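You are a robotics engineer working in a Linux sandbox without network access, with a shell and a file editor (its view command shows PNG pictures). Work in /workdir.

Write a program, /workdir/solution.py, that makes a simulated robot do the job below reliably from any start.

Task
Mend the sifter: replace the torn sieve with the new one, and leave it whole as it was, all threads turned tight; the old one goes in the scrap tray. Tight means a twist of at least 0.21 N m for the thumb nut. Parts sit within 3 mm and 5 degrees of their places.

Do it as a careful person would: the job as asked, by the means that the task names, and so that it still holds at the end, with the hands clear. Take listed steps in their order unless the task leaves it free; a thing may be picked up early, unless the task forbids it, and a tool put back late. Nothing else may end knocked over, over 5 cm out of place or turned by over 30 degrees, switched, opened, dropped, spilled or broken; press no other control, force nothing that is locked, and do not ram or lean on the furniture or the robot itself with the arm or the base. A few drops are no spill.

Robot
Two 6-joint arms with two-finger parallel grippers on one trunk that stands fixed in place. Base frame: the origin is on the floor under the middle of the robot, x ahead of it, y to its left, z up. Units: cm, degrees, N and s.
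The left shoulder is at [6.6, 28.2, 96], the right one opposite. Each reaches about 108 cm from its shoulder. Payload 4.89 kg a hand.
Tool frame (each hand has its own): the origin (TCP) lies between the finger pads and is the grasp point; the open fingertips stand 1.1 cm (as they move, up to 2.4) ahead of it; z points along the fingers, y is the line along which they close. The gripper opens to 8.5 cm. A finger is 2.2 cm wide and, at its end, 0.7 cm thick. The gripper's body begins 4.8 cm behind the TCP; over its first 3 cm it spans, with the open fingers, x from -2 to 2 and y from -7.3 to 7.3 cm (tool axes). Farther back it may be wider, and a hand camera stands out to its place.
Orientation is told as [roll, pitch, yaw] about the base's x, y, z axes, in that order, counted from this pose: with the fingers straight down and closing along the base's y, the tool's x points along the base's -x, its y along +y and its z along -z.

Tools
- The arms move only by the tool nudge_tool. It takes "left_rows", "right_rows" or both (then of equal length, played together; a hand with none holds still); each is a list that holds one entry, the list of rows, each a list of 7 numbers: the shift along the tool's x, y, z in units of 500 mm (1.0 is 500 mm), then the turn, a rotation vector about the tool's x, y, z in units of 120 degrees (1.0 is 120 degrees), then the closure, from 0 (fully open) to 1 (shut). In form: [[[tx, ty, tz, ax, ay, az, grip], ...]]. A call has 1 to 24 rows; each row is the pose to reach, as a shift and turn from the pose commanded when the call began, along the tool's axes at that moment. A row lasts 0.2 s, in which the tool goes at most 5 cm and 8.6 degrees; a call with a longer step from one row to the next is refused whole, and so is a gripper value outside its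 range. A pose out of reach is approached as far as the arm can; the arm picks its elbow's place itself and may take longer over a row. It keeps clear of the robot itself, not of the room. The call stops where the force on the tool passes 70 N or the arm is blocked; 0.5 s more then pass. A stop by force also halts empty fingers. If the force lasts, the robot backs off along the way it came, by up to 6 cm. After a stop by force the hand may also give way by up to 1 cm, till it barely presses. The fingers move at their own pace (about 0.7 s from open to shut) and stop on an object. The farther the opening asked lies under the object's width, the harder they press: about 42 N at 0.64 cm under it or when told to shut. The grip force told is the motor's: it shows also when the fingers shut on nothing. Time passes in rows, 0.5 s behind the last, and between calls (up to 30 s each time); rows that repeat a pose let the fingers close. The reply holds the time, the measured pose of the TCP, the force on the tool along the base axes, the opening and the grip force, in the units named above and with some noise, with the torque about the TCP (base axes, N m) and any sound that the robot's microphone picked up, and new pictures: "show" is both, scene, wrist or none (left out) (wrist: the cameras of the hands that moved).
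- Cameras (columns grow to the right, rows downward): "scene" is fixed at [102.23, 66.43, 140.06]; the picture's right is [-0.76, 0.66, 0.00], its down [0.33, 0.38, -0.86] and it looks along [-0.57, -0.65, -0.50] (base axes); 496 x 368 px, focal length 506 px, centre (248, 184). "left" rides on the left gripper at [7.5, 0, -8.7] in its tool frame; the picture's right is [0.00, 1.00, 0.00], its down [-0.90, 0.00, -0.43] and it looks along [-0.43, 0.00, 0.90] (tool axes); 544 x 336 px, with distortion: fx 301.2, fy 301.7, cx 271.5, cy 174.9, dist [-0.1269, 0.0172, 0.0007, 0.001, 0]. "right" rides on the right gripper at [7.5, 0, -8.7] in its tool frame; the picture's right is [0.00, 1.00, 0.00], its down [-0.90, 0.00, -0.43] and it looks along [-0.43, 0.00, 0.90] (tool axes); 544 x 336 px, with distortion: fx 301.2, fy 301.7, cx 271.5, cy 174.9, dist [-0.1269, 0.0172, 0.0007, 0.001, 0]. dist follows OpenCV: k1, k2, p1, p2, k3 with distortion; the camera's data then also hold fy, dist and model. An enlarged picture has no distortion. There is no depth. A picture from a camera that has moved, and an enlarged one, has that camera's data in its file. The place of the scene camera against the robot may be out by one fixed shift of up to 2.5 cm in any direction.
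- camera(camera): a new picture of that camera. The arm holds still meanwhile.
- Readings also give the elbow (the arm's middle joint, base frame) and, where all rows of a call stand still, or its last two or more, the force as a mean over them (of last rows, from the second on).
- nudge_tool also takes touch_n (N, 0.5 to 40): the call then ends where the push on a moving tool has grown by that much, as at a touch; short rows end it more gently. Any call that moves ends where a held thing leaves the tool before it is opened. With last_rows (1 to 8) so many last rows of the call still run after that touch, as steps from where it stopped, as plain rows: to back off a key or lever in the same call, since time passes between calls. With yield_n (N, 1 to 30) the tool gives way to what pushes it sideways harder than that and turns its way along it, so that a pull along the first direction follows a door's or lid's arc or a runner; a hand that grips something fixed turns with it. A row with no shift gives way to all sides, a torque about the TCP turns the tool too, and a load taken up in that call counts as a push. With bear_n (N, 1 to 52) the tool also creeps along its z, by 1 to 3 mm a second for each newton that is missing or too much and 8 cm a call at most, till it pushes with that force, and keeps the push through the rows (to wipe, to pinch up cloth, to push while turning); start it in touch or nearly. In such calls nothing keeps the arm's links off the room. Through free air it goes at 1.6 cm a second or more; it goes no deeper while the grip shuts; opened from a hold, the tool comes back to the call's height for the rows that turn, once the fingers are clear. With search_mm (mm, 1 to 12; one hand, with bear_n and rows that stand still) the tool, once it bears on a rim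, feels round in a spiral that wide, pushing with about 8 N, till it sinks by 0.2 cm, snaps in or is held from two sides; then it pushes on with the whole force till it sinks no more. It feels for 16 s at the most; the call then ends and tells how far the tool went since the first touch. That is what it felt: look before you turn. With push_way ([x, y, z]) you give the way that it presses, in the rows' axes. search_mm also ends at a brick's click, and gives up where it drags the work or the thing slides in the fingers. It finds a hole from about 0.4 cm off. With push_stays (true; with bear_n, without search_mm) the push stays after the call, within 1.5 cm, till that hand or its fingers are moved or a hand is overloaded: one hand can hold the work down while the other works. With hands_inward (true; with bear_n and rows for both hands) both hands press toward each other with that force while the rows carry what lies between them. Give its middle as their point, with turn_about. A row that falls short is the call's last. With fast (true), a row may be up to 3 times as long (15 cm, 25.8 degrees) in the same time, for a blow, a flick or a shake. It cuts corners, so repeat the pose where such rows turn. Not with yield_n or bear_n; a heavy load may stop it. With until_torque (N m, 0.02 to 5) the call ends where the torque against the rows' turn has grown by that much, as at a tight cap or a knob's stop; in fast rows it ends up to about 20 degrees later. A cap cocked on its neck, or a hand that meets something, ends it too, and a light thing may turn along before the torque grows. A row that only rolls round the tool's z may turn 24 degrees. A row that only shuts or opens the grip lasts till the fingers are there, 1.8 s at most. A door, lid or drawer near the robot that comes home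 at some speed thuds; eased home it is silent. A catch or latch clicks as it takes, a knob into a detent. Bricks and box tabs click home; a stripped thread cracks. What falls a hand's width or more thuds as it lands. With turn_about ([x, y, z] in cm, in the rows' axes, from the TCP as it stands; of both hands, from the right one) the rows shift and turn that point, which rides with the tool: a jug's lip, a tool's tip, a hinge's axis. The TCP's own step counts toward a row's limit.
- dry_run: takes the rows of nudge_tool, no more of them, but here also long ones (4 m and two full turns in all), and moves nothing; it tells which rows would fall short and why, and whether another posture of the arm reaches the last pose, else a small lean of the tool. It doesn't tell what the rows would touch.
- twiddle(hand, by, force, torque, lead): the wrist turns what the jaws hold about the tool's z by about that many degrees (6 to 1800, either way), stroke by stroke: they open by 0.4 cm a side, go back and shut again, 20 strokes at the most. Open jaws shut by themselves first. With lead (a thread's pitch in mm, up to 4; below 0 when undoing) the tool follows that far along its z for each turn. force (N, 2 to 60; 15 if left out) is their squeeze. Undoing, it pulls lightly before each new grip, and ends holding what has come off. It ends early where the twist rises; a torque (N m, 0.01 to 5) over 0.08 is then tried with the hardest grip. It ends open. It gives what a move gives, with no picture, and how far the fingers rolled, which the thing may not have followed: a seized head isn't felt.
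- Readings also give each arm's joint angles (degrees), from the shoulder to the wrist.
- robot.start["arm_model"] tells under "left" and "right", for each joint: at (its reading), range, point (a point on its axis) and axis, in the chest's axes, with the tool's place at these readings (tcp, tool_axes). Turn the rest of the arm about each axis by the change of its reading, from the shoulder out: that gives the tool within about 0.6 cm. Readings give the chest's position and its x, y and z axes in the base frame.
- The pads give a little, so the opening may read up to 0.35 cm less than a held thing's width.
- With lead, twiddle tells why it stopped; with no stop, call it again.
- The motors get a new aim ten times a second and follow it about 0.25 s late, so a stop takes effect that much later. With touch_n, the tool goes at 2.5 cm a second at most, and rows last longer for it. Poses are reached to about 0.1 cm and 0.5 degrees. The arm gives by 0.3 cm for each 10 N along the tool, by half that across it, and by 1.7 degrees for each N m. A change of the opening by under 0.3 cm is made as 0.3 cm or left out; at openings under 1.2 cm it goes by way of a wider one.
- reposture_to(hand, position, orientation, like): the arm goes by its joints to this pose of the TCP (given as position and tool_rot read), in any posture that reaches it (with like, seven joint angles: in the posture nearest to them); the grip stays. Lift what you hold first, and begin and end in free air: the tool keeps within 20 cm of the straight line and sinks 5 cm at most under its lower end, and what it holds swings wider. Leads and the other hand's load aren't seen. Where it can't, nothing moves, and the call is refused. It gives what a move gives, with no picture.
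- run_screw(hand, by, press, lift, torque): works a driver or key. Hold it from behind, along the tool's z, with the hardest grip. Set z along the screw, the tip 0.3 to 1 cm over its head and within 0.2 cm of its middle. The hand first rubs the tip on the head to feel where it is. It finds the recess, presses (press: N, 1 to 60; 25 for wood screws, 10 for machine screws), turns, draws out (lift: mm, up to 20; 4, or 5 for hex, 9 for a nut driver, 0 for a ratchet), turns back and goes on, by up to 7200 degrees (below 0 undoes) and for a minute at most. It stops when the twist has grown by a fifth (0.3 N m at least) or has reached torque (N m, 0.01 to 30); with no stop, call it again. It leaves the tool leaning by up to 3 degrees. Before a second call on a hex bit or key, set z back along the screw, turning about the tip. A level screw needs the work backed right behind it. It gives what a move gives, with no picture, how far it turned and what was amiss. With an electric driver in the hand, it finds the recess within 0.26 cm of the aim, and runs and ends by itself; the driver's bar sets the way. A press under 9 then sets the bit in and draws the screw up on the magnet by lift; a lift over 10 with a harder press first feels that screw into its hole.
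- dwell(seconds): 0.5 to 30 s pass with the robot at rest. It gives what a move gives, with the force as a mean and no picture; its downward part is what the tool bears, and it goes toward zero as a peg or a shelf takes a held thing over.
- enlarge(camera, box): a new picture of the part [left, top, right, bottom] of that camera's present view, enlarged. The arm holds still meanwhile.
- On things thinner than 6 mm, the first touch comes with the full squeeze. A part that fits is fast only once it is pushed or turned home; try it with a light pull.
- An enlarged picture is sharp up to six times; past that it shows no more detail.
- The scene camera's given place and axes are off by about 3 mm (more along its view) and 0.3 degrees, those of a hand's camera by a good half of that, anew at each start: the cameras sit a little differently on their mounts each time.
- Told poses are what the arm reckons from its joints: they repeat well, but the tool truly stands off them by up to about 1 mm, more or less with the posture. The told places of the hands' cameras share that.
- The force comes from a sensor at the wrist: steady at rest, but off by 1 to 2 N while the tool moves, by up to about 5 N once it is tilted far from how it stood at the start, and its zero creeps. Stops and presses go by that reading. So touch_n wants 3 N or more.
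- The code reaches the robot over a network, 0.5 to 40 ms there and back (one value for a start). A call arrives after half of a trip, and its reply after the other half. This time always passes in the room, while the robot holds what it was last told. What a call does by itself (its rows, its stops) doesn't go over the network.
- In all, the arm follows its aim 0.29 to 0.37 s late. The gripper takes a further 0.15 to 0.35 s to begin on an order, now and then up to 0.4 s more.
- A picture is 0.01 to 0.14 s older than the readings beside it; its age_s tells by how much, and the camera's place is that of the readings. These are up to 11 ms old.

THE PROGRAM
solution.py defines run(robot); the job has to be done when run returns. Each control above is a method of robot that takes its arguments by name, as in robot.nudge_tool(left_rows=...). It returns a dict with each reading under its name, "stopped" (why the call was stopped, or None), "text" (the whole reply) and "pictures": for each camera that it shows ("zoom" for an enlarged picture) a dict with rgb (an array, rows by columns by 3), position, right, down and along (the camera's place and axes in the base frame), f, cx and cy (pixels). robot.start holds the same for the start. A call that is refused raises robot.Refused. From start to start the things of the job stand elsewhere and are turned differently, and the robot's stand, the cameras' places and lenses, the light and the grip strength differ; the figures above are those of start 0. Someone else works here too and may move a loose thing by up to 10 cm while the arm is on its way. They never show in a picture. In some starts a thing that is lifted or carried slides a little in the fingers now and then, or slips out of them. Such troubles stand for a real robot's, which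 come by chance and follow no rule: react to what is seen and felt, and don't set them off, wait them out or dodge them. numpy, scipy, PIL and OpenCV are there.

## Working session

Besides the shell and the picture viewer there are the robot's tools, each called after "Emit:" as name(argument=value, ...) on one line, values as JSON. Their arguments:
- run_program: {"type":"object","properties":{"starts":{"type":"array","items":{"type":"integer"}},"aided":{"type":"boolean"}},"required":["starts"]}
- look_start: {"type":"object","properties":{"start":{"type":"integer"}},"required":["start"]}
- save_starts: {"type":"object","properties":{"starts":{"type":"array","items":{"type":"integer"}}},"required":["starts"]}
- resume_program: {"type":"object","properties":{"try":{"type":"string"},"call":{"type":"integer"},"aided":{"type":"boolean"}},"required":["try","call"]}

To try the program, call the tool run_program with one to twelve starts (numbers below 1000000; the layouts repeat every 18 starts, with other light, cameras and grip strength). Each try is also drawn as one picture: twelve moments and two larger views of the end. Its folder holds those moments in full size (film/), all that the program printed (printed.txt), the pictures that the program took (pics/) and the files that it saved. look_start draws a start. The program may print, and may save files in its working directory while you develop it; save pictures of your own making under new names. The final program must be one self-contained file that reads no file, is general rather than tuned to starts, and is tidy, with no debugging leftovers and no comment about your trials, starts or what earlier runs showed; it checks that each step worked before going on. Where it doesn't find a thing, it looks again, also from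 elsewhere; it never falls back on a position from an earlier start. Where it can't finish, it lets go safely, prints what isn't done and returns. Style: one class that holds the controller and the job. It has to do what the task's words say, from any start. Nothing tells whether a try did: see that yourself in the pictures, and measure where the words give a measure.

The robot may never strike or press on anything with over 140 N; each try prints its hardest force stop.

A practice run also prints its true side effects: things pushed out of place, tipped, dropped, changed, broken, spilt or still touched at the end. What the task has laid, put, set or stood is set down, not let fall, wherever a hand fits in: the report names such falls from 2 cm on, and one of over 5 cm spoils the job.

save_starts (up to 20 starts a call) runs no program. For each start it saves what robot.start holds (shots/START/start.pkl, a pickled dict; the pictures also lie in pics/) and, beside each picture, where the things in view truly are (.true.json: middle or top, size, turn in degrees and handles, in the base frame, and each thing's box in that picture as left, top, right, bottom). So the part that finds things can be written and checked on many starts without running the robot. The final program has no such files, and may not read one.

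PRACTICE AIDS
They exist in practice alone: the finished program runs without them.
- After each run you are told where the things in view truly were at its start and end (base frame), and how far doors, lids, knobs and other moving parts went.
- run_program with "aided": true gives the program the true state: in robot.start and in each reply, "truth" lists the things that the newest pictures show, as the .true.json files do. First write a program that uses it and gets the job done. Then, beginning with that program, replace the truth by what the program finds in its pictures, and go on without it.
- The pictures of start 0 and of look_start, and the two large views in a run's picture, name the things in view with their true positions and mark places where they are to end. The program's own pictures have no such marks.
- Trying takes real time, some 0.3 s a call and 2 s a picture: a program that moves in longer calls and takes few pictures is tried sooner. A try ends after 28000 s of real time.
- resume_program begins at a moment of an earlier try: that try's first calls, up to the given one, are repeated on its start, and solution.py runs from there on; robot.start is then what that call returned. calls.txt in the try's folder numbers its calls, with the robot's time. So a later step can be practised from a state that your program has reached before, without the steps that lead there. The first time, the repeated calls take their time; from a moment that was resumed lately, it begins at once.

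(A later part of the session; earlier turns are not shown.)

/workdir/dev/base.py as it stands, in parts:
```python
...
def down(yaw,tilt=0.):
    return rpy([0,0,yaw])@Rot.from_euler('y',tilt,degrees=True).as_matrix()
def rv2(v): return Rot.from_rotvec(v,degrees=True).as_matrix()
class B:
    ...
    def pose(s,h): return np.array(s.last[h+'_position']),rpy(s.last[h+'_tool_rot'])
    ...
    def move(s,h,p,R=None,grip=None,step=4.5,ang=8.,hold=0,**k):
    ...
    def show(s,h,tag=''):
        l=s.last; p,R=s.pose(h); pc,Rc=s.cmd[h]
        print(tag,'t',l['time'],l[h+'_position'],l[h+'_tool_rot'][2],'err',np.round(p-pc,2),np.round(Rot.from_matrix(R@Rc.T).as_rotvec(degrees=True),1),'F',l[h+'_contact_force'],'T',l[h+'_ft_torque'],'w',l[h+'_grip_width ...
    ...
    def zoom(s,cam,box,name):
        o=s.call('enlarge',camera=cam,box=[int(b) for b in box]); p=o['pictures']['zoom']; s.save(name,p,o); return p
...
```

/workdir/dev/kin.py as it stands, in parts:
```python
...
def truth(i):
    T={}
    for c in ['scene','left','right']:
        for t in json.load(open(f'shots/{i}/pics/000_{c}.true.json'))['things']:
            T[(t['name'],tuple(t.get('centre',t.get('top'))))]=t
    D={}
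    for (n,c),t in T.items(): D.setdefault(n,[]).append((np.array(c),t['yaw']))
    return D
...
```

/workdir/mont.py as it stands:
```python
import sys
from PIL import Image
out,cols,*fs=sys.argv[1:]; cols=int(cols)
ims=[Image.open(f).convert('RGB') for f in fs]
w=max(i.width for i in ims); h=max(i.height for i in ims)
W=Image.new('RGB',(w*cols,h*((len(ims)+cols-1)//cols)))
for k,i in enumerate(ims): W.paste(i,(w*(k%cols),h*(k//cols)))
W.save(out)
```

Emit:
resume_program(try="005_start0", call=55, aided=true)

```text
start 0: the program ran to its end; ended at 213 s after 87 calls; force stops 0; side effects: sieve nut is still touched; picture: runs/010_start0/film.png
truly, at the start (base frame, cm): sifter stand middle [55.7, 17.3, 86.0], turned -62.0 degrees; sieve pan middle [55.7, 17.3, 79.7], turned -62.0 degrees; blue sieve middle [55.7, 17.3, 82.9], turned -62.0 degrees; new sieve middle [36.6, 32.4, 77.9], turned -114.0 degrees; red sieve middle [55.7, 17.3, 89.3], turned -62.0 degrees; sieve lid middle [55.7, 17.3, 92.2], turned -62.0 degrees; clamp bar middle [55.7, 17.3, 94.4], turned -62.0 degrees; thumb nut middle [51.8, 24.4, 95.9], turned -62.0 degrees; thumb nut middle [59.5, 10.3, 95.9], turned -62.0 degrees; torn sieve middle [55.7, 17.3, 86.1], turned -62.0 degrees; scrap tray top [79.9, -5.0, 76.4], turned -45.0 degrees
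truly, at the end (base frame, cm): sifter stand middle [54.2, 16.6, 86.0], turned -75.0 degrees; sieve pan middle [54.2, 16.6, 79.8], turned -75.0 degrees; blue sieve middle [54.2, 16.6, 83.0], turned -75.0 degrees; new sieve middle [36.6, 32.4, 77.9], turned -114.0 degrees; red sieve middle [54.1, 16.6, 89.4], turned -75.0 degrees; sieve lid middle [54.1, 16.6, 92.3], turned -75.0 degrees; clamp bar middle [54.1, 16.6, 94.5], turned -75.0 degrees; thumb nut middle [52.0, 24.3, 96.0], turned -2.0 degrees; thumb nut middle [56.1, 8.9, 96.0], turned -75.0 degrees; torn sieve middle [54.2, 16.6, 86.2], turned -75.0 degrees; scrap tray top [79.9, -5.0, 76.4], turned -45.0 degrees
  1.9] F [1.5, -2.3, -0.1] T [0.29, -0.05, 0.06] w 2.88 41.9 j 53.9  
   TRUE [('sifter stand', [55.6, 17.4, 86.0], -61.0, 0), ('thumb nut', [51.8, 24.5, 95.9], 34.0, 0), ('thumb nut', [59.5, 10.4, 95.9], -61.0, 0)]
[0.44, 0.14, 0.13] t 185.4 [51.83, 24.45, 97.91] 42.1 err [0.01 0.03 0.03] [-0.2 -0.3  2.1] F [0.0, -1.4, 0.2] T [0.01, -0.22, 0.13] w 2.88 41.6 j 47.1  
[0.52, 0.34, 0.1] t 188.4 [51.83, 24.45, 97.9] 35.0 err [0.01 0.03 0.02] [-0.2 -0.3  2. ] F [1.0, -1.0, 0.4] T [0.47, 0.1, 0.1] w 2.93 41.7 j 40.0  
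   TRUE [('sifter stand', [55.6, 17.4, 86.0], -61.0, 0), ('thumb nut', [51.8, 24.5, 95.9], 22.0, 0), ('thumb nut', [59.5, 10.4, 95.9], -61.0, 0)]
[0.62, 0.27, 0.17] t 191.3 [51.84, 24.45, 97.89] 28.2 err [0.02 0.03 0.01] [-0.1 -0.2  2.2] F [0.1, -1.1, 0.3] T [0.47, 0.07, 0.17] w 2.93 41.9 j 33.3  
[0.56, 0.22, 0.24] t 194.3 [51.85, 24.46, 97.88] 21.0 err [0.03 0.04 0.  ] [-0.1 -0.1  2. ] F [-1.1, -1.4, 0.2] T [-0.13, -0.19, 0.24] w 2.95 42.3 j 26.1  
   TRUE [('sifter stand', [55.6, 17.4, 86.0], -61.0, 0), ('thumb nut', [51.8, 24.5, 95.9], 14.0, 0), ('thumb nut', [59.5, 10.4, 95.9], -61.0, 0)]
[0.25, 0.23, 0.21] t 198.2 [51.85, 24.49, 97.82] 14.1 err [ 0.03  0.07 -0.06] [-0.1 -0.2  2.1] F [-0.3, -0.3, -3.2] T [-0.03, -0.16, 0.21] w 3.0 41.6 j 19.2  
[0.29, 0.25, 0.12] t 201.2 [51.87, 24.49, 97.79] 7.3 err [ 0.05  0.07 -0.09] [ 0.1 -0.1  2.3] F [0.2, 0.0, -3.2] T [0.12, 0.0, 0.12] w 2.95 42.1 j 12.5  
   TRUE [('sifter stand', [55.7, 17.4, 86.0], -62.0, 0), ('thumb nut', [51.9, 24.5, 96.0], 13.0, 0), ('thumb nut', [59.5, 10.4, 95.9], -62.0, 0)]
[0.24, 0.16, 0.12] t 204.1 [51.87, 24.47, 97.8] 0.2 err [ 0.05  0.05 -0.08] [ 0.1 -0.2  2.2] F [-0.3, -0.6, -3.1] T [0.08, -0.1, 0.12] w 2.93 42.0 j 5.4  
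[0.53, 0.22, 0.15] t 207.1 [51.87, 24.48, 97.83] -6.8 err [ 0.05  0.06 -0.05] [ 0.2 -0.4  2.2] F [3.7, -1.9, -3.0] T [0.42, 0.04, 0.15] w 2.93 41.8 j -1.5  
   TRUE [('sifter stand', [55.7, 17.3, 86.1], -64.0, 1), ('thumb nut', [52.0, 24.4, 96.0], 11.0, 1), ('thumb nut', [59.1, 10.1, 96.0], -64.0, 1)]
[0.37, 0.3, 0.32] t 210.1 [51.83, 24.51, 97.79] -13.5 err [ 0.01  0.09 -0.09] [-0.  -0.1  2.5] F [1.7, -0.5, -5.4] T [0.15, -0.07, 0.32] w 2.93 41.6 j -8.4  
[0.58, 0.38, 0.35] t 213.0 [51.86, 24.45, 97.82] -20.7 err [ 0.04  0.03 -0.06] [ 0.2 -0.2  2.3] F [0.9, 0.3, -2.6] T [-0.08, -0.19, 0.35] w 2.93 41.9 j -15.5  
   TRUE [('sifter stand', [54.2, 16.6, 86.0], -75.0, 1), ('thumb nut', [52.0, 24.3, 96.0], -2.0, 1), ('thumb nut', [56.1, 8.9, 96.0], -75.0, 1)]
```

```bash
cd /workdir; cat runs/010_start0/printed.txt | sed 's/sifter //; s/thumb //g; s/err.*F/F/'| cut -c1-170 | head -32
```

```text
rolled t 97.8 [51.89, 24.42, 101.77] 159.8 F [-0.3, -0.9, -0.7] T [0.12, -0.03, -0.01] w 2.93 22.0 j 165.0  
   TRUE [('stand', [55.7, 17.4, 86.0], -61.0, 0), ('nut', [51.8, 24.4, 99.8], 23.0, 0), ('nut', [59.5, 10.4, 95.9], -61.0, 0)]
over t 99.1 [51.87, 24.44, 99.34] 159.9 F [-0.2, -1.3, 0.2] T [0.19, -0.02, -0.01] w 2.93 22.1 j 165.0  
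   TRUE [('stand', [55.7, 17.4, 86.0], -61.0, 0), ('nut', [51.8, 24.4, 97.4], 23.0, 0), ('nut', [59.5, 10.4, 95.9], -61.0, 0)]
touch t 101.5 [51.85, 24.45, 98.62] 159.9 F [-0.9, -0.7, 1.0] T [0.12, -0.09, 0.02] w 2.93 22.3 j 165.0 stopped in row 9 (left hand): the force on the tool changed by as 
   TRUE [('stand', [55.6, 17.4, 86.0], -61.0, 0), ('nut', [51.8, 24.4, 96.7], 23.0, 0), ('nut', [59.5, 10.4, 95.9], -61.0, 0)]
press t 102.4 [51.85, 24.45, 98.62] 159.9 F [-1.0, -0.9, 1.1] T [0.12, -0.09, 0.01] w 2.93 21.6 j 165.0  
stroke t 106.0 [51.84, 24.46, 98.49] -159.8 F [0.1, -0.2, 0.2] T [0.17, 0.16, 0.03] w 2.93 21.8 j -154.7  
   TRUE [('stand', [55.6, 17.4, 86.0], -61.0, 0), ('nut', [51.8, 24.4, 96.6], 64.0, 0), ('nut', [59.5, 10.4, 95.9], -61.0, 0)]
  pull t 107.0 [51.83, 24.46, 98.49] -159.9 F [0.8, -1.6, -8.5] T [0.18, 0.1, -0.01] w 2.93 22.7 j -154.8  
stroke t 118.3 [51.85, 24.44, 98.38] -159.9 F [-0.2, -0.4, 0.6] T [0.06, -0.02, 0.03] w 2.95 20.3 j -154.7  
   TRUE [('stand', [55.6, 17.4, 86.0], -61.0, 0), ('nut', [51.8, 24.4, 96.5], 104.0, 0), ('nut', [59.5, 10.4, 95.9], -61.0, 0)]
stroke t 128.8 [51.85, 24.47, 98.3] -160.1 F [-0.4, -0.6, 0.4] T [0.07, -0.02, 0.05] w 3.0 20.4 j -155.1  
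   TRUE [('stand', [55.6, 17.4, 86.0], -61.0, 0), ('nut', [51.8, 24.4, 96.4], 144.0, 0), ('nut', [59.5, 10.4, 95.9], -61.0, 0)]
stroke t 139.2 [51.86, 24.44, 98.2] -159.9 F [-0.5, -1.0, 0.0] T [0.11, -0.06, 0.04] w 2.93 20.2 j -154.8  
   TRUE [('stand', [55.6, 17.4, 86.0], -61.0, 0), ('nut', [51.8, 24.4, 96.2], -176.0, 0), ('nut', [59.5, 10.4, 95.9], -61.0, 0)]
stroke t 149.5 [51.86, 24.44, 98.1] -159.8 F [0.0, -1.1, 0.4] T [0.11, 0.02, 0.03] w 2.95 19.1 j -154.7  
   TRUE [('stand', [55.6, 17.4, 86.0], -61.0, 0), ('nut', [51.8, 24.5, 96.1], -136.0, 0), ('nut', [59.5, 10.4, 95.9], -61.0, 0)]
stroke t 161.2 [51.86, 24.47, 98.01] -160.1 F [-0.6, -0.3, 0.9] T [0.01, -0.07, 0.01] w 3.0 19.7 j -155.1  
   TRUE [('stand', [55.6, 17.4, 86.0], -61.0, 0), ('nut', [51.8, 24.5, 96.0], -96.0, 0), ('nut', [59.5, 10.4, 95.9], -61.0, 0)]
stroke t 171.7 [51.85, 24.44, 97.92] -59.0 F [-0.2, -1.2, 0.4] T [0.19, -0.02, -0.1] w 2.88 20.5 j -53.9 stopped in row 18 (left hand): the torque grew by the amount aske
   TRUE [('stand', [55.6, 17.4, 86.0], -61.0, 0), ('nut', [51.8, 24.4, 95.9], 46.0, 0), ('nut', [59.5, 10.4, 95.9], -61.0, 0)]
    ['time: 171.7', 'left_position: [51.85, 24.44, 97.92]', 'left_tool_rot: [0.1, -0.2, -59.0]', 'left_contact_force: [-0.2, -1.2, 0.4]', 'left_ft_torque: [0.19, -0.02, -
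regrip t 176.5 [51.82, 24.44, 97.91] 63.0 F [-1.0, -0.6, -0.1] T [0.1, 0.03, 0.03] w 2.88 41.6 j 68.0  
[0.2, 0.1, 0.09] t 179.4 [51.82, 24.45, 97.91] 55.9 F [-0.1, -0.9, -0.6] T [0.11, -0.08, 0.09] w 2.88 41.0 j 60.9  
[0.32, 0.11, 0.06] t 182.5 [51.83, 24.45, 97.91] 48.9 F [1.5, -2.3, -0.1] T [0.29, -0.05, 0.06] w 2.88 41.9 j 53.9  
   TRUE [('stand', [55.6, 17.4, 86.0], -61.0, 0), ('nut', [51.8, 24.5, 95.9], 34.0, 0), ('nut', [59.5, 10.4, 95.9], -61.0, 0)]
[0.44, 0.14, 0.13] t 185.4 [51.83, 24.45, 97.91] 42.1 F [0.0, -1.4, 0.2] T [0.01, -0.22, 0.13] w 2.88 41.6 j 47.1  
[0.52, 0.34, 0.1] t 188.4 [51.83, 24.45, 97.9] 35.0 F [1.0, -1.0, 0.4] T [0.47, 0.1, 0.1] w 2.93 41.7 j 40.0  
   TRUE [('stand', [55.6, 17.4, 86.0], -61.0, 0), ('nut', [51.8, 24.5, 95.9], 22.0, 0), ('nut', [59.5, 10.4, 95.9], -61.0, 0)]
[0.62, 0.27, 0.17] t 191.3 [51.84, 24.45, 97.89] 28.2 F [0.1, -1.1, 0.3] T [0.47, 0.07, 0.17] w 2.93 41.9 j 33.3  
[0.56, 0.22, 0.24] t 194.3 [51.85, 24.46, 97.88] 21.0 F [-1.1, -1.4, 0.2] T [-0.13, -0.19, 0.24] w 2.95 42.3 j 26.1  
```

```bash
cd /workdir; cat > dev/crop.py <<'E'
import sys,cv2
out,sc,*a=sys.argv[1:]; ims=[]
import numpy as np
for i in range(0,len(a),5):
    im=cv2.imread(a[i]); x0,y0,x1,y1=map(int,a[i+1:i+5]); ims.append(cv2.resize(im[y0:y1,x0:x1],None,fx=float(sc),fy=float(sc),interpolation=cv2.INTER_CUBIC))
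H=max(i.shape[0] for i in ims); cv2.imwrite(out,np.hstack([np.pad(i,((0,H-i.shape[0]),(0,4),(0,0))) for i in ims]))
E
cat > dev/e7.py <<'E'
def run(robot):
    b=B(robot); h='left'; b.cmd[h]=b.pose(h)
    b.move(h,b.cmd[h][0]+[0,0,3],grip=0)
    def side(name,t,yaw,size,dist=22):
        R=down(yaw,0)@rv2([0,-48,0]); al=R@np.array([-.43,0,.9027]); c=np.array(t)-al*dist
        p=c-R@np.array([7.5,0,-8.7])
        b.move(h,[*b.cmd[h][0][:2],106]); b.move(h,[*p[:2],106],R); b.move(h,p,R); b.show(h,name)
        w=size/dist*301/2; b.zoom(h,[272-w*1.3,175-w*.8,272+w*1.3,175+w*.8],name)
    def top(name,t,yaw,size,dist=18):
        b.move(h,[*b.cmd[h][0][:2],106]); R=down(yaw); p=np.array(t)-R@np.array([-.43,0,.9027])*dist-R@np.array([7.5,0,-8.7])
        b.move(h,[*p[:2],106],R); b.move(h,p,R); w=size/dist*301/2; b.zoom(h,[272-w*1.3,175-w*.8,272+w*1.3,175+w*.8],name)
    side('s_lid',[75,31.3,77.5],-20,10); side('s_nut',[57,52.2,76.8],10,5); side('s_red',[61.3,38.9,77.9],30,10)
    side('s_tray',[79.2,-5.5,77.5],-45,16,28)
    top('t_lid',[75,31.3,78],0,14); top('t_red',[61.3,38.9,79.9],0,14); top('t_nut',[57,52.2,77.6],0,5);  top('t_bar',[68.2,53.5,77.4],28,18,22)
    top('t_tray',[79.2,-5.5,79],-30,24,26)
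E
cat dev/base.py dev/e7.py > solution.py; tail -3 runs/005_start0/calls.txt
```

```text
176 295.7 s nudge_tool
177 295.7 s camera
178 295.7 s camera
```

Emit:
resume_program(try="005_start0", call=190, aided=true)

```text
refused: call: 1 to 178 in that try
```

```bash
cd /workdir; d=runs/011_start0; python3 mont.py pics/t.png 3 $d/s_*.png $d/t_*.png
```

```text
Traceback (most recent call last):
  File "/workdir/mont.py", line 4, in <module>
    ims=[Image.open(f).convert('RGB') for f in fs]
         ~~~~~~~~~~^^^
    fp = builtins.open(filename, "rb")
FileNotFoundError: [Errno 2] No such file or directory: 'runs/011_start0/s_*.png'
```

View /workdir/pics/t.png

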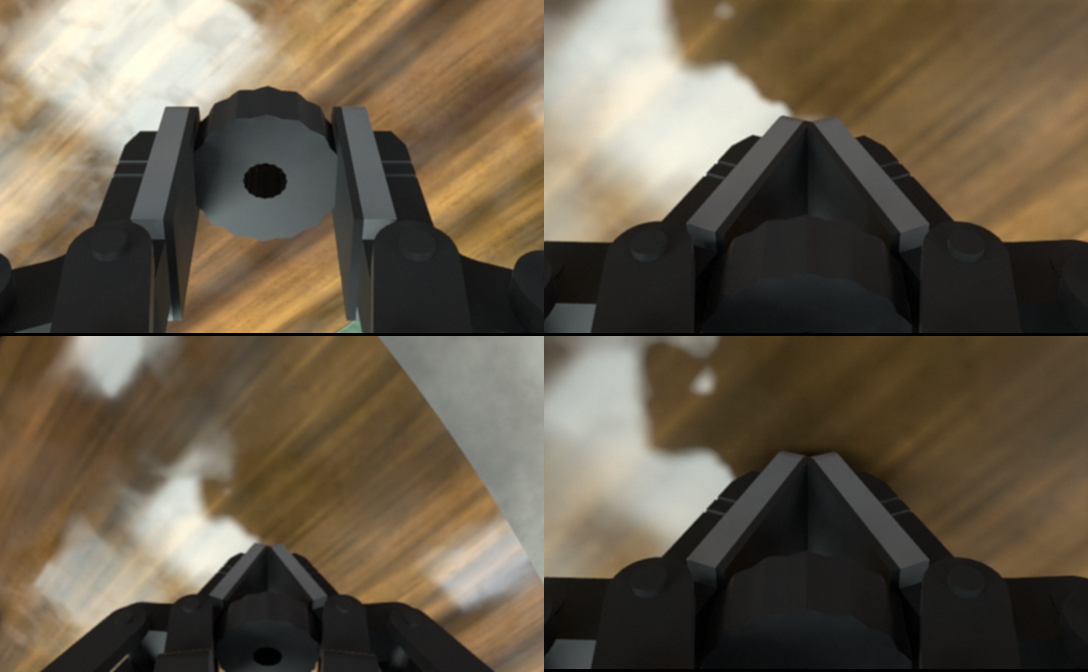

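```bash
cd /workdir; sed -i "s/side('s_tray',\[79.2,-5.5,77.5\],-45,16,28)/b.zoom('scene',[20,240,160,345],'s_tray')/; s/\[61.3,38.9,77.9\],30,10/[61.3,38.9,77.9],-25,10/; s/\[57,52.2,76.8\],10,5/[57,52.2,76.8],30,5/" dev/e7.py; cat dev/base.py dev/e7.py > solution.py
```

```text
(no output)
```

Emit:
resume_program(try="005_start0", call=178, aided=true)

```text
start 0: the program ran to its end; ended at 344 s after 34 calls; force stops 3, the hardest at 94 N; side effects: none; picture: runs/011_start0/film.png
truly, at the start (base frame, cm): sifter stand middle [55.7, 17.3, 86.0], turned -62.0 degrees; sieve pan middle [55.7, 17.3, 79.7], turned -62.0 degrees; blue sieve middle [55.7, 17.3, 82.9], turned -62.0 degrees; new sieve middle [36.6, 32.4, 77.9], turned -114.0 degrees; red sieve middle [55.7, 17.3, 89.3], turned -62.0 degrees; sieve lid middle [55.7, 17.3, 92.2], turned -62.0 degrees; clamp bar middle [55.7, 17.3, 94.4], turned -62.0 degrees; thumb nut middle [51.8, 24.4, 95.9], turned -62.0 degrees; thumb nut middle [59.5, 10.3, 95.9], turned -62.0 degrees; torn sieve middle [55.7, 17.3, 86.1], turned -62.0 degrees; scrap tray top [79.9, -5.0, 76.4], turned -45.0 degrees
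truly, at the end (base frame, cm): sifter stand middle [55.7, 17.5, 86.0], turned -62.0 degrees; sieve pan middle [55.8, 17.4, 79.7], turned -62.0 degrees; blue sieve middle [55.8, 17.4, 82.9], turned -62.0 degrees; new sieve middle [36.6, 32.4, 77.9], turned -114.0 degrees; red sieve middle [55.8, 17.4, 89.3], turned -62.0 degrees; sieve lid middle [55.8, 17.4, 92.2], turned -61.0 degrees; clamp bar middle [68.2, 53.5, 76.7], turned -63.0 degrees; thumb nut middle [50.0, 46.9, 76.8], turned -137.0 degrees; thumb nut middle [57.0, 52.1, 76.8], turned -143.0 degrees; torn sieve middle [55.8, 17.4, 86.1], turned -62.0 degrees; scrap tray top [79.9, -5.0, 76.4], turned -45.0 degrees; scrap tray middle [79.9, -5.0, 77.5], turned -45.0 degrees; oval steel dish middle [95.7, 15.7, 76.8], turned 53.0 degrees; dropper bottle middle [109.3, 13.8, 77.2], turned 126.0 degrees; banana leaf middle [111.6, 5.6, 76.4], turned 45.0 degrees
s_lid t 301.2 [66.04, 34.53, 83.46] -20.2 err [ 0.07 -0.05 -0.05] [-0.1  0.  -0.3] F [-1.0, -1.3, 2.6] T [0.2, 0.19, 0.21] w 8.53 0.0 j -26.4  
s_nut t 307.0 [48.74, 47.39, 82.8] 29.9 err [ 0.06 -0.01 -0.01] [-0.   0.  -0.1] F [-2.9, -2.7, 2.1] T [0.14, 0.0, 0.12] w 8.53 0.0 j 5.5  
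s_red t 313.8 [52.66, 42.93, 83.79] -25.1 err [ 0.06 -0.03 -0.12] [ 0.  -0.1 -0. ] F [-0.6, -0.7, 2.6] T [0.17, 0.23, 0.14] w 8.53 0.2 j -56.1
```

```bash
cd /workdir; d=$(ls -d runs/* | tail -1); python3 mont.py pics/t.png 3 $d/s_*.png $d/t_*.png
```

```text
(no output)
```

View /workdir/pics/t.png

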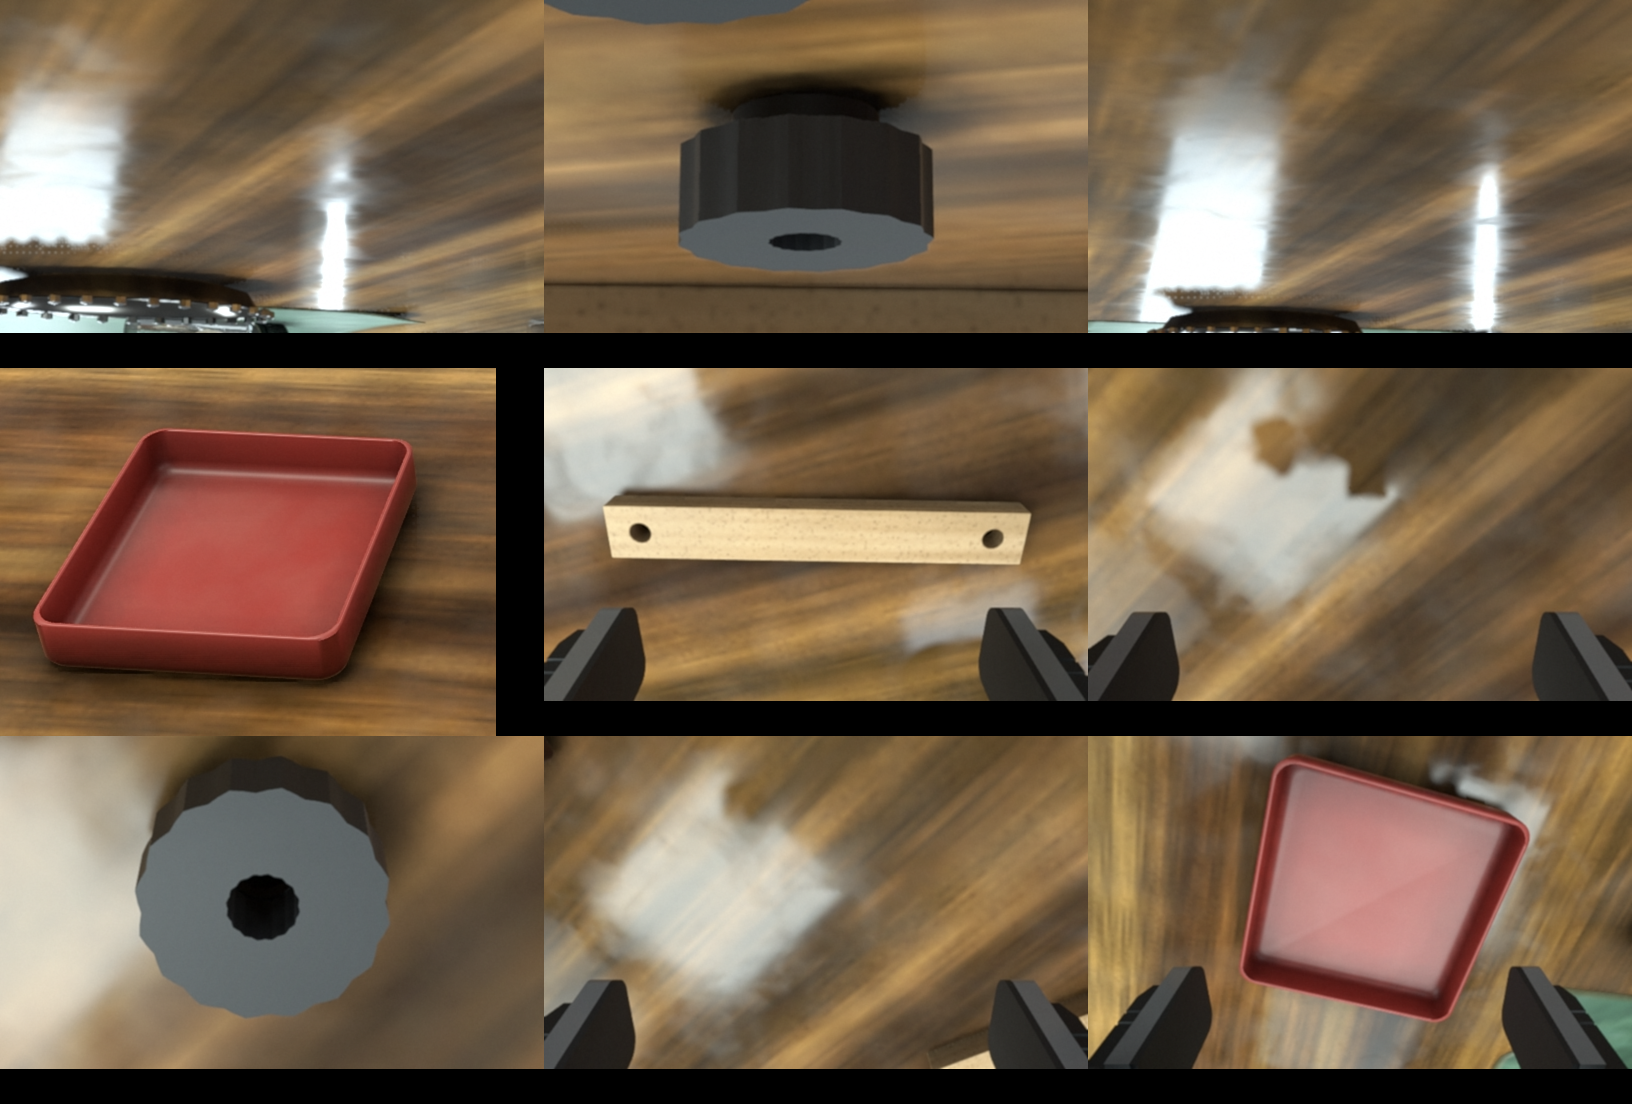

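```bash
cd /workdir; cat > dev/cs.py <<'E'
import sys; sys.path.insert(0,'dev')
from kin import *
def proj(p,P):
    c=(np.array(P)-p['position'])@np.array([p['right'],p['down'],p['along']]).T
    x=c[...,:2]/c[...,2:]; r=(x**2).sum(-1,keepdims=True); d=p.get('dist',np.zeros(5))
    x=x*(1+d[0]*r+d[1]*r*r)
    return x*[p['f'],p.get('fy',p['f'])]+[p['cx'],p['cy']]
def col(p,P):
    uv=proj(p,P).round().astype(int); ok=(uv[:,0]>0)&(uv[:,0]<543)&(uv[:,1]>0)&(uv[:,1]<335)&((uv[:,1]<212)|(abs(uv[:,0]-272)<95))
    if ok.mean()<.7: return None
    return np.median(p['rgb'][uv[ok,1],uv[ok,0]],0)
a=np.linspace(0,6.28,12,endpoint=False); ring=np.c_[np.cos(a),np.sin(a),0*a]
def hsv(c):
    if c is None: return '      -      '
    h=cv2.cvtColor(np.float32(c)[None,None]/255,cv2.COLOR_RGB2HSV)[0,0]; return '%3.0f %.2f %.2f'%tuple(h)
for i in range(18):
    s=pickle.load(open(f'shots/{i}/start.pkl','rb')); D=truth(i)
    for h in ['left','right']:
        p=s['pictures'][h]
        o=[hsv(col(p,n[0]+[0,0,.8]+ring)) for n in D['thumb nut']]
        o.append(hsv(col(p,D['new sieve'][0][0]+[0,0,-1]+ring*1.5)))
        o.append(hsv(col(p,D['scrap tray'][0][0]+ring*3)))
        o.append(hsv(col(p,D['scrap tray'][0][0]+ring*13-[0,0,.4])))
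        o.append(hsv(np.median(p['rgb'][300:,:60].reshape(-1,3),0)))
        if h=='left' or i<6: print(i,h[0],' | '.join(o),round(p['f']),np.round(p['dist'][:2],2))
E
python3 dev/cs.py; python3 - <<'E'
import pickle
for n in ['c2','c3','c6']:
    p=pickle.load(open(f'/workdir/runs/005_start0/{n}.pkl','rb')); print({k:(v.shape if k=='rgb' else v) for k,v in p.items() if k not in('truth','reply')})
E
```

```text
0 l 180 0.05 0.58 | 186 0.07 0.55 | 150 0.06 0.75 |       -       |       -       | 180 0.03 0.13 301 [-0.13  0.02]
0 r       -       |       -       |  55 0.07 0.73 |   7 0.45 0.90 |  26 0.46 0.65 |  60 0.03 0.15 301 [-0.13  0.02]
1 l 215 0.11 0.38 |       -       | 197 0.08 0.64 |       -       |       -       | 240 0.05 0.09 301 [-0.13  0.02]
1 r       -       |       -       |  51 0.09 0.63 |   3 0.48 0.73 |  32 0.51 0.51 | 300 0.05 0.08 301 [-0.13  0.02]
2 l  42 0.04 0.48 |       -       |  50 0.07 0.65 |       -       |       -       |  15 0.10 0.16 301 [-0.13  0.02]
2 r       -       |       -       |  64 0.05 0.63 |   6 0.49 0.75 |  30 0.51 0.54 |  60 0.03 0.14 301 [-0.13  0.02]
3 l 345 0.04 0.37 |       -       |  32 0.08 0.61 |       -       |       -       |   0 0.09 0.14 301 [-0.13  0.02]
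3 r       -       | 345 0.04 0.39 |       -       |   3 0.50 0.70 |  29 0.55 0.54 |  20 0.11 0.11 301 [-0.13  0.02]
4 l 120 0.00 0.53 | 165 0.02 0.50 |  56 0.04 0.71 |       -       |       -       |  20 0.12 0.10 301 [-0.13  0.02]
4 r       -       |   7 0.07 0.48 |  36 0.11 0.85 |   6 0.43 1.00 |  29 0.50 0.84 |  15 0.12 0.13 301 [-0.13  0.02]
5 l 120 0.00 0.62 |       -       |  73 0.03 0.83 |       -       |       -       |  26 0.10 0.13 301 [-0.13  0.02]
5 r 210 0.08 0.41 |       -       |  71 0.03 0.78 |   2 0.44 0.88 |  23 0.39 0.73 | 300 0.03 0.11 301 [-0.13  0.02]
6 l 270 0.03 0.36 |       -       |  40 0.03 0.61 |       -       |       -       | 300 0.04 0.09 301 [-0.13  0.02]
7 l 204 0.06 0.47 |       -       | 153 0.05 0.73 |       -       |       -       | 180 0.03 0.15 301 [-0.13  0.02]
8 l       -       |       -       |       -       |  26 0.42 0.86 |       -       |  40 0.18 0.13 301 [-0.13  0.02]
9 l       -       |       -       |  56 0.04 0.77 |       -       |       -       |  20 0.08 0.15 301 [-0.13  0.02]
10 l       -       |       -       | 172 0.03 0.49 |       -       |       -       | 180 0.05 0.08 301 [-0.13  0.02]
11 l 340 0.01 0.41 |       -       |  35 0.04 0.59 |       -       |       -       | 330 0.06 0.12 301 [-0.13  0.02]
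12 l       -       |       -       |  96 0.01 0.67 |       -       |       -       |   0 0.03 0.14 301 [-0.13  0.02]
13 l 231 0.03 0.49 |       -       |  37 0.02 0.67 |       -       |       -       | 300 0.03 0.14 301 [-0.13  0.02]
14 l  36 0.02 0.52 |       -       |  46 0.06 0.74 |       -       |       -       |  20 0.12 0.10 301 [-0.13  0.02]
15 l  26 0.08 0.55 |       -       |  42 0.09 0.75 |       -       |       -       |  15 0.10 0.16 301 [-0.13  0.02]
16 l 212 0.09 0.38 |       -       | 194 0.08 0.52 |       -       |       -       | 240 0.07 0.05 301 [-0.13  0.02]
17 l       -       |       -       |  56 0.07 0.76 |       -       |       -       |  60 0.07 0.12 301 [-0.13  0.02]
{'position': array([ 44.31,  24.48, 110.5 ]), 'right': array([ 7.0e-04,  1.0e+00, -2.9e-03]), 'down': array([9.005e-01, 6.000e-04, 4.349e-01]), 'along': array([ 0.4349, -0.0029, -0.9005]), 'f': 607.9, 'cx': 271.1, 'cy': 50.7, 'age_s': 0.028, 'rgb': (333, 544, 3)}
{'position': array([102.23,  66.43, 140.06]), 'right': array([-0.7552,  0.6555,  0.    ]), 'down': array([ 0.3303,  0.3806, -0.8638]), 'along': array([-0.5662, -0.6523, -0.5039]), 'f': 2325.5, 'cx': -97.0, 'cy': 110.4, 'age_s': 0.028, 'rgb': (368, 496, 3)}
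{'position': array([ 46.29,  22.  , 110.41]), 'right': array([-0.425 ,  0.9051, -0.0059]), 'down': array([0.8159, 0.3859, 0.4306]), 'along': array([ 0.392 ,  0.1781, -0.9026]), 'f': 1247.0, 'cx': 270.1, 'cy': 165.9, 'age_s': 0.049, 'rgb': (333, 544, 3)}
```

```bash
cd /workdir; ls; ls dev runs; cat dev/base.py; cat dev/kin.py; cat summ.py; cat mont.py
```

```text
dev
mont.py
pics
runs
shots
solution.py
start0
summ.py
dev:
base.py
crop.py
cs.py
e1.py
e2.py
e3.py
e4.py
e5.py
e6.py
e7.py
kin.py

runs:
002_start0
003_start0
004_start0
005_start0
006_start0
007_start0
008_start0
009_start0
010_start0
011_start0
import numpy as np, cv2, pickle, math
from scipy.spatial.transform import Rotation as Rot
R0=np.diag([-1.,1.,-1.])
def rpy(r): return Rot.from_euler('xyz',r,degrees=True).as_matrix()@R0
def down(yaw,tilt=0.):
    return rpy([0,0,yaw])@Rot.from_euler('y',tilt,degrees=True).as_matrix()
def rv2(v): return Rot.from_rotvec(v,degrees=True).as_matrix()
class B:
    def __init__(s,robot):
        s.r=robot; s.last=robot.start; s.grip={'left':0.,'right':0.}; s.n=0
        s.cmd={h:s.pose(h) for h in s.grip}
    def pose(s,h): return np.array(s.last[h+'_position']),rpy(s.last[h+'_tool_rot'])
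    def call(s,name,**k):
        o=getattr(s.r,name)(**k)
        if 'left_position' in o: s.last=o
        return o
    def rows(s,h,poses,**k):
        p0,Ra=s.cmd[h]; rows=[]
        for p,R,g in poses:
            rows.append([*map(float,Ra.T@(p-p0)/50),*map(float,Rot.from_matrix(Ra.T@R).as_rotvec(degrees=True)/120),float(g)])
        o=s.call('nudge_tool',**{h+'_rows':[rows]},**k)
        s.cmd[h]=(np.array(poses[-1][0]),poses[-1][1]); s.grip[h]=poses[-1][2]
        if o['stopped']:
            pm,Rm=s.pose(h); d=poses[-1][0]-p0
            if np.linalg.norm(d)>1e-3 and 'until_torque' not in k: s.cmd[h]=(p0+d*((pm-p0)@d)/(d@d),poses[-1][1])
            else: s.cmd[h]=(pm,Rm)
        return o
    def move(s,h,p,R=None,grip=None,step=4.5,ang=8.,hold=0,**k):
        p0,Ra=s.cmd[h]; p=np.array(p,float)
        if R is None: R=Ra
        if grip is not None: s.grip[h]=grip
        d=p-p0; rv=Rot.from_matrix(Ra.T@R).as_rotvec(degrees=True)
        n=max(1,math.ceil(np.linalg.norm(d)/step),math.ceil(np.linalg.norm(rv)/ang))
        P=[(p0+d*min(1,i/n),Ra@rv2(rv*min(1,i/n)),s.grip[h]) for i in range(1,n+1+hold)]
        while P:
            o=s.rows(h,P[:24],**k); P=P[24:]
            if o['stopped']: break
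        return o
    def roll(s,h,by,dz=0,ang=20,**k):
        p0,Ra=s.cmd[h]; n=math.ceil(abs(by)/ang)
        rows=[[0,0,-dz*i/n/50,0,0,by*i/n/120,s.grip[h]] for i in range(1,n+1)]
        o=s.call('nudge_tool',**{h+'_rows':[rows]},**k)
        s.cmd[h]=(p0-Ra[:,2]*dz,Ra@rv2([0,0,by]))
        if o['stopped']:
            pm,Rm=s.pose(h); a=Rot.from_matrix(Ra.T@Rm).as_rotvec(degrees=True)[2]
            if a*by<0 and abs(a)>10: a+=360*np.sign(by)
            s.cmd[h]=(p0-Ra[:,2]*dz*a/by,Ra@rv2([0,0,a]))
        return o
    def g(s,h,grip): return s.move(h,s.cmd[h][0],grip=grip,hold=1)
    def show(s,h,tag=''):
        l=s.last; p,R=s.pose(h); pc,Rc=s.cmd[h]
        print(tag,'t',l['time'],l[h+'_position'],l[h+'_tool_rot'][2],'err',np.round(p-pc,2),np.round(Rot.from_matrix(R@Rc.T).as_rotvec(degrees=True),1),'F',l[h+'_contact_force'],'T',l[h+'_ft_torque'],'w',l[h+'_grip_width'],l[h+'_grip_force'],'j',l[h+'_joint angles'][6],(l['stopped'] or '')[:90],[v for k,v in l.items() if 'sound' in k or 'hear' in k] or '')
    def save(s,name,pic,o):
        pic=dict(pic); pic['truth']=o.get('truth'); pic['reply']={k:v for k,v in s.last.items() if k not in('pictures','truth','text')}
        pickle.dump(pic,open(name+'.pkl','wb'))
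        cv2.imwrite(name+'.png',pic['rgb'][:,:,::-1])
    def pic(s,cam,name):
        o=s.call('camera',camera=cam); p=o['pictures'][cam]; s.save(name,p,o); return p
    def zoom(s,cam,box,name):
        o=s.call('enlarge',camera=cam,box=[int(b) for b in box]); p=o['pictures']['zoom']; s.save(name,p,o); return p
    def look(s,h,target,dist,yaw,tilt=0):
        R=down(yaw,tilt)
        al=R@np.array([-.43,0,.9027]); c=np.array(target)-al*dist
        return s.move(h,c-R@np.array([7.5,0,-8.7]),R)
def tr(b,names):
    o=b.call('camera',camera='scene')
    print('   TRUE',[(t['name'],t.get('centre'),t['yaw'],t.get('tilt')) for t in o['truth'] if any(n in t['name'] for n in names)])
    return o['truth']
def head(o): print('   ',[l for l in o['text'].split('\n') if not l.startswith(('right_','chest','left_j','left_e'))])
import numpy as np, pickle, json
from scipy.spatial.transform import Rotation as Rot
import sys; sys.path.insert(0,'dev')
from base import *
class Arm:
    def __init__(s,start,h):
        m=start['arm_model'][h]; s.i=[k for k in range(7) if np.linalg.norm(m['axis'][k])>.5]
        C=np.array(start['chest axes']).T; o=np.array(start['chest position'])
        s.q0=np.array(m['at'])[s.i]; s.rg=np.array(m['range'])[s.i]
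        s.P=np.array(m['point'])[s.i]@C.T+o; s.A=np.array(m['axis'])[s.i]@C.T; s.A/=np.linalg.norm(s.A,axis=1)[:,None]
        s.p0=C@m['tcp']+o; s.R0=C@np.array(m['tool_axes']).T
    def fk(s,q):
        R=np.eye(3);t=np.zeros(3);Ps=[];As=[]
        for P,A,d in zip(s.P,s.A,np.radians(q-s.q0)):
            Ps.append(R@P+t);As.append(R@A)
            r=cv2.Rodrigues(A*d)[0]; t=t+R@(P-r@P); R=R@r
        return R@s.p0+t,R@s.R0,np.array(Ps),np.array(As)
    def ik(s,p,R,q=None):
        q=(s.q0 if q is None else q).copy()
        for _ in range(60):
            pp,RR,P,A=s.fk(q)
            e=np.r_[p-pp,30*cv2.Rodrigues(R@RR.T)[0].ravel()]
            if np.linalg.norm(e)<.01: break
            J=np.r_[np.cross(A,pp-P).T,30*A.T]
            dq=np.degrees(np.linalg.solve(J.T@J+.5*np.eye(6),J.T@e))
            q=np.clip(q+dq*min(1,20/np.abs(dq).max()),s.rg[:,0],s.rg[:,1])
        return q,np.linalg.norm(e)
def truth(i):
    T={}
    for c in ['scene','left','right']:
        for t in json.load(open(f'shots/{i}/pics/000_{c}.true.json'))['things']:
            T[(t['name'],tuple(t.get('centre',t.get('top'))))]=t
    D={}
    for (n,c),t in T.items(): D.setdefault(n,[]).append((np.array(c),t['yaw']))
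    return D
if __name__=='__main__':
  for i in range(18):
    s=pickle.load(open(f'shots/{i}/start.pkl','rb')); D=truth(i)
    A={h:Arm(s,h) for h in ['left','right']}
    out=f'{i:2d}'
    pts=[(n,c+[0,0,dz]) for n,dz in [('thumb nut',3),('clamp bar',5),('new sieve',0),('scrap tray',3)] for c,_ in D[n]]
    for n,c in pts:
        out+=' | '+n[-4:]
        for h in A:
            q,e=A[h].ik(c,down(0)); out+=f' {h[0]}:'+(f'{q[2]:4.0f}' if e<.05 else f'-{e:3.1f}')
    print(out)
  for h in A:
    a=A[h]; print(a.P,a.A,a.p0)
    for z in [77,80,86,92,96,99,102,105,110,115]:
        r=80
        while a.ik(np.array([6+r,42 if h=='left' else -42,z]),down(0))[1]<.03: r+=.1
        print(h,z,round(r,1),end='; ')
import pickle,json,glob,sys
import numpy as np
for i in [int(a) for a in sys.argv[1:]] or range(18):
    s=pickle.load(open(f'shots/{i}/start.pkl','rb'))
    T={}
    for c in ['scene','left','right']:
        for t in json.load(open(f'shots/{i}/pics/000_{c}.true.json'))['things']:
            T[(t['name'],tuple(t.get('centre',t.get('top'))))]=t
    print('==',i,s['left_position'],s['left_tool_rot'],s['right_position'],s['right_tool_rot'],s['chest position'],np.round(s['pictures']['scene']['position']))
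    for k,t in sorted(T.items(),key=lambda a:(a[0][1][2])):
        print('   ',t['name'],t.get('centre',t.get('top')),t['size'],t['yaw'],t.get('foot_top_z'))
import sys
from PIL import Image
out,cols,*fs=sys.argv[1:]; cols=int(cols)
ims=[Image.open(f).convert('RGB') for f in fs]
w=max(i.width for i in ims); h=max(i.height for i in ims)
W=Image.new('RGB',(w*cols,h*((len(ims)+cols-1)//cols)))
for k,i in enumerate(ims): W.paste(i,(w*(k%cols),h*(k//cols)))
W.save(out)
```

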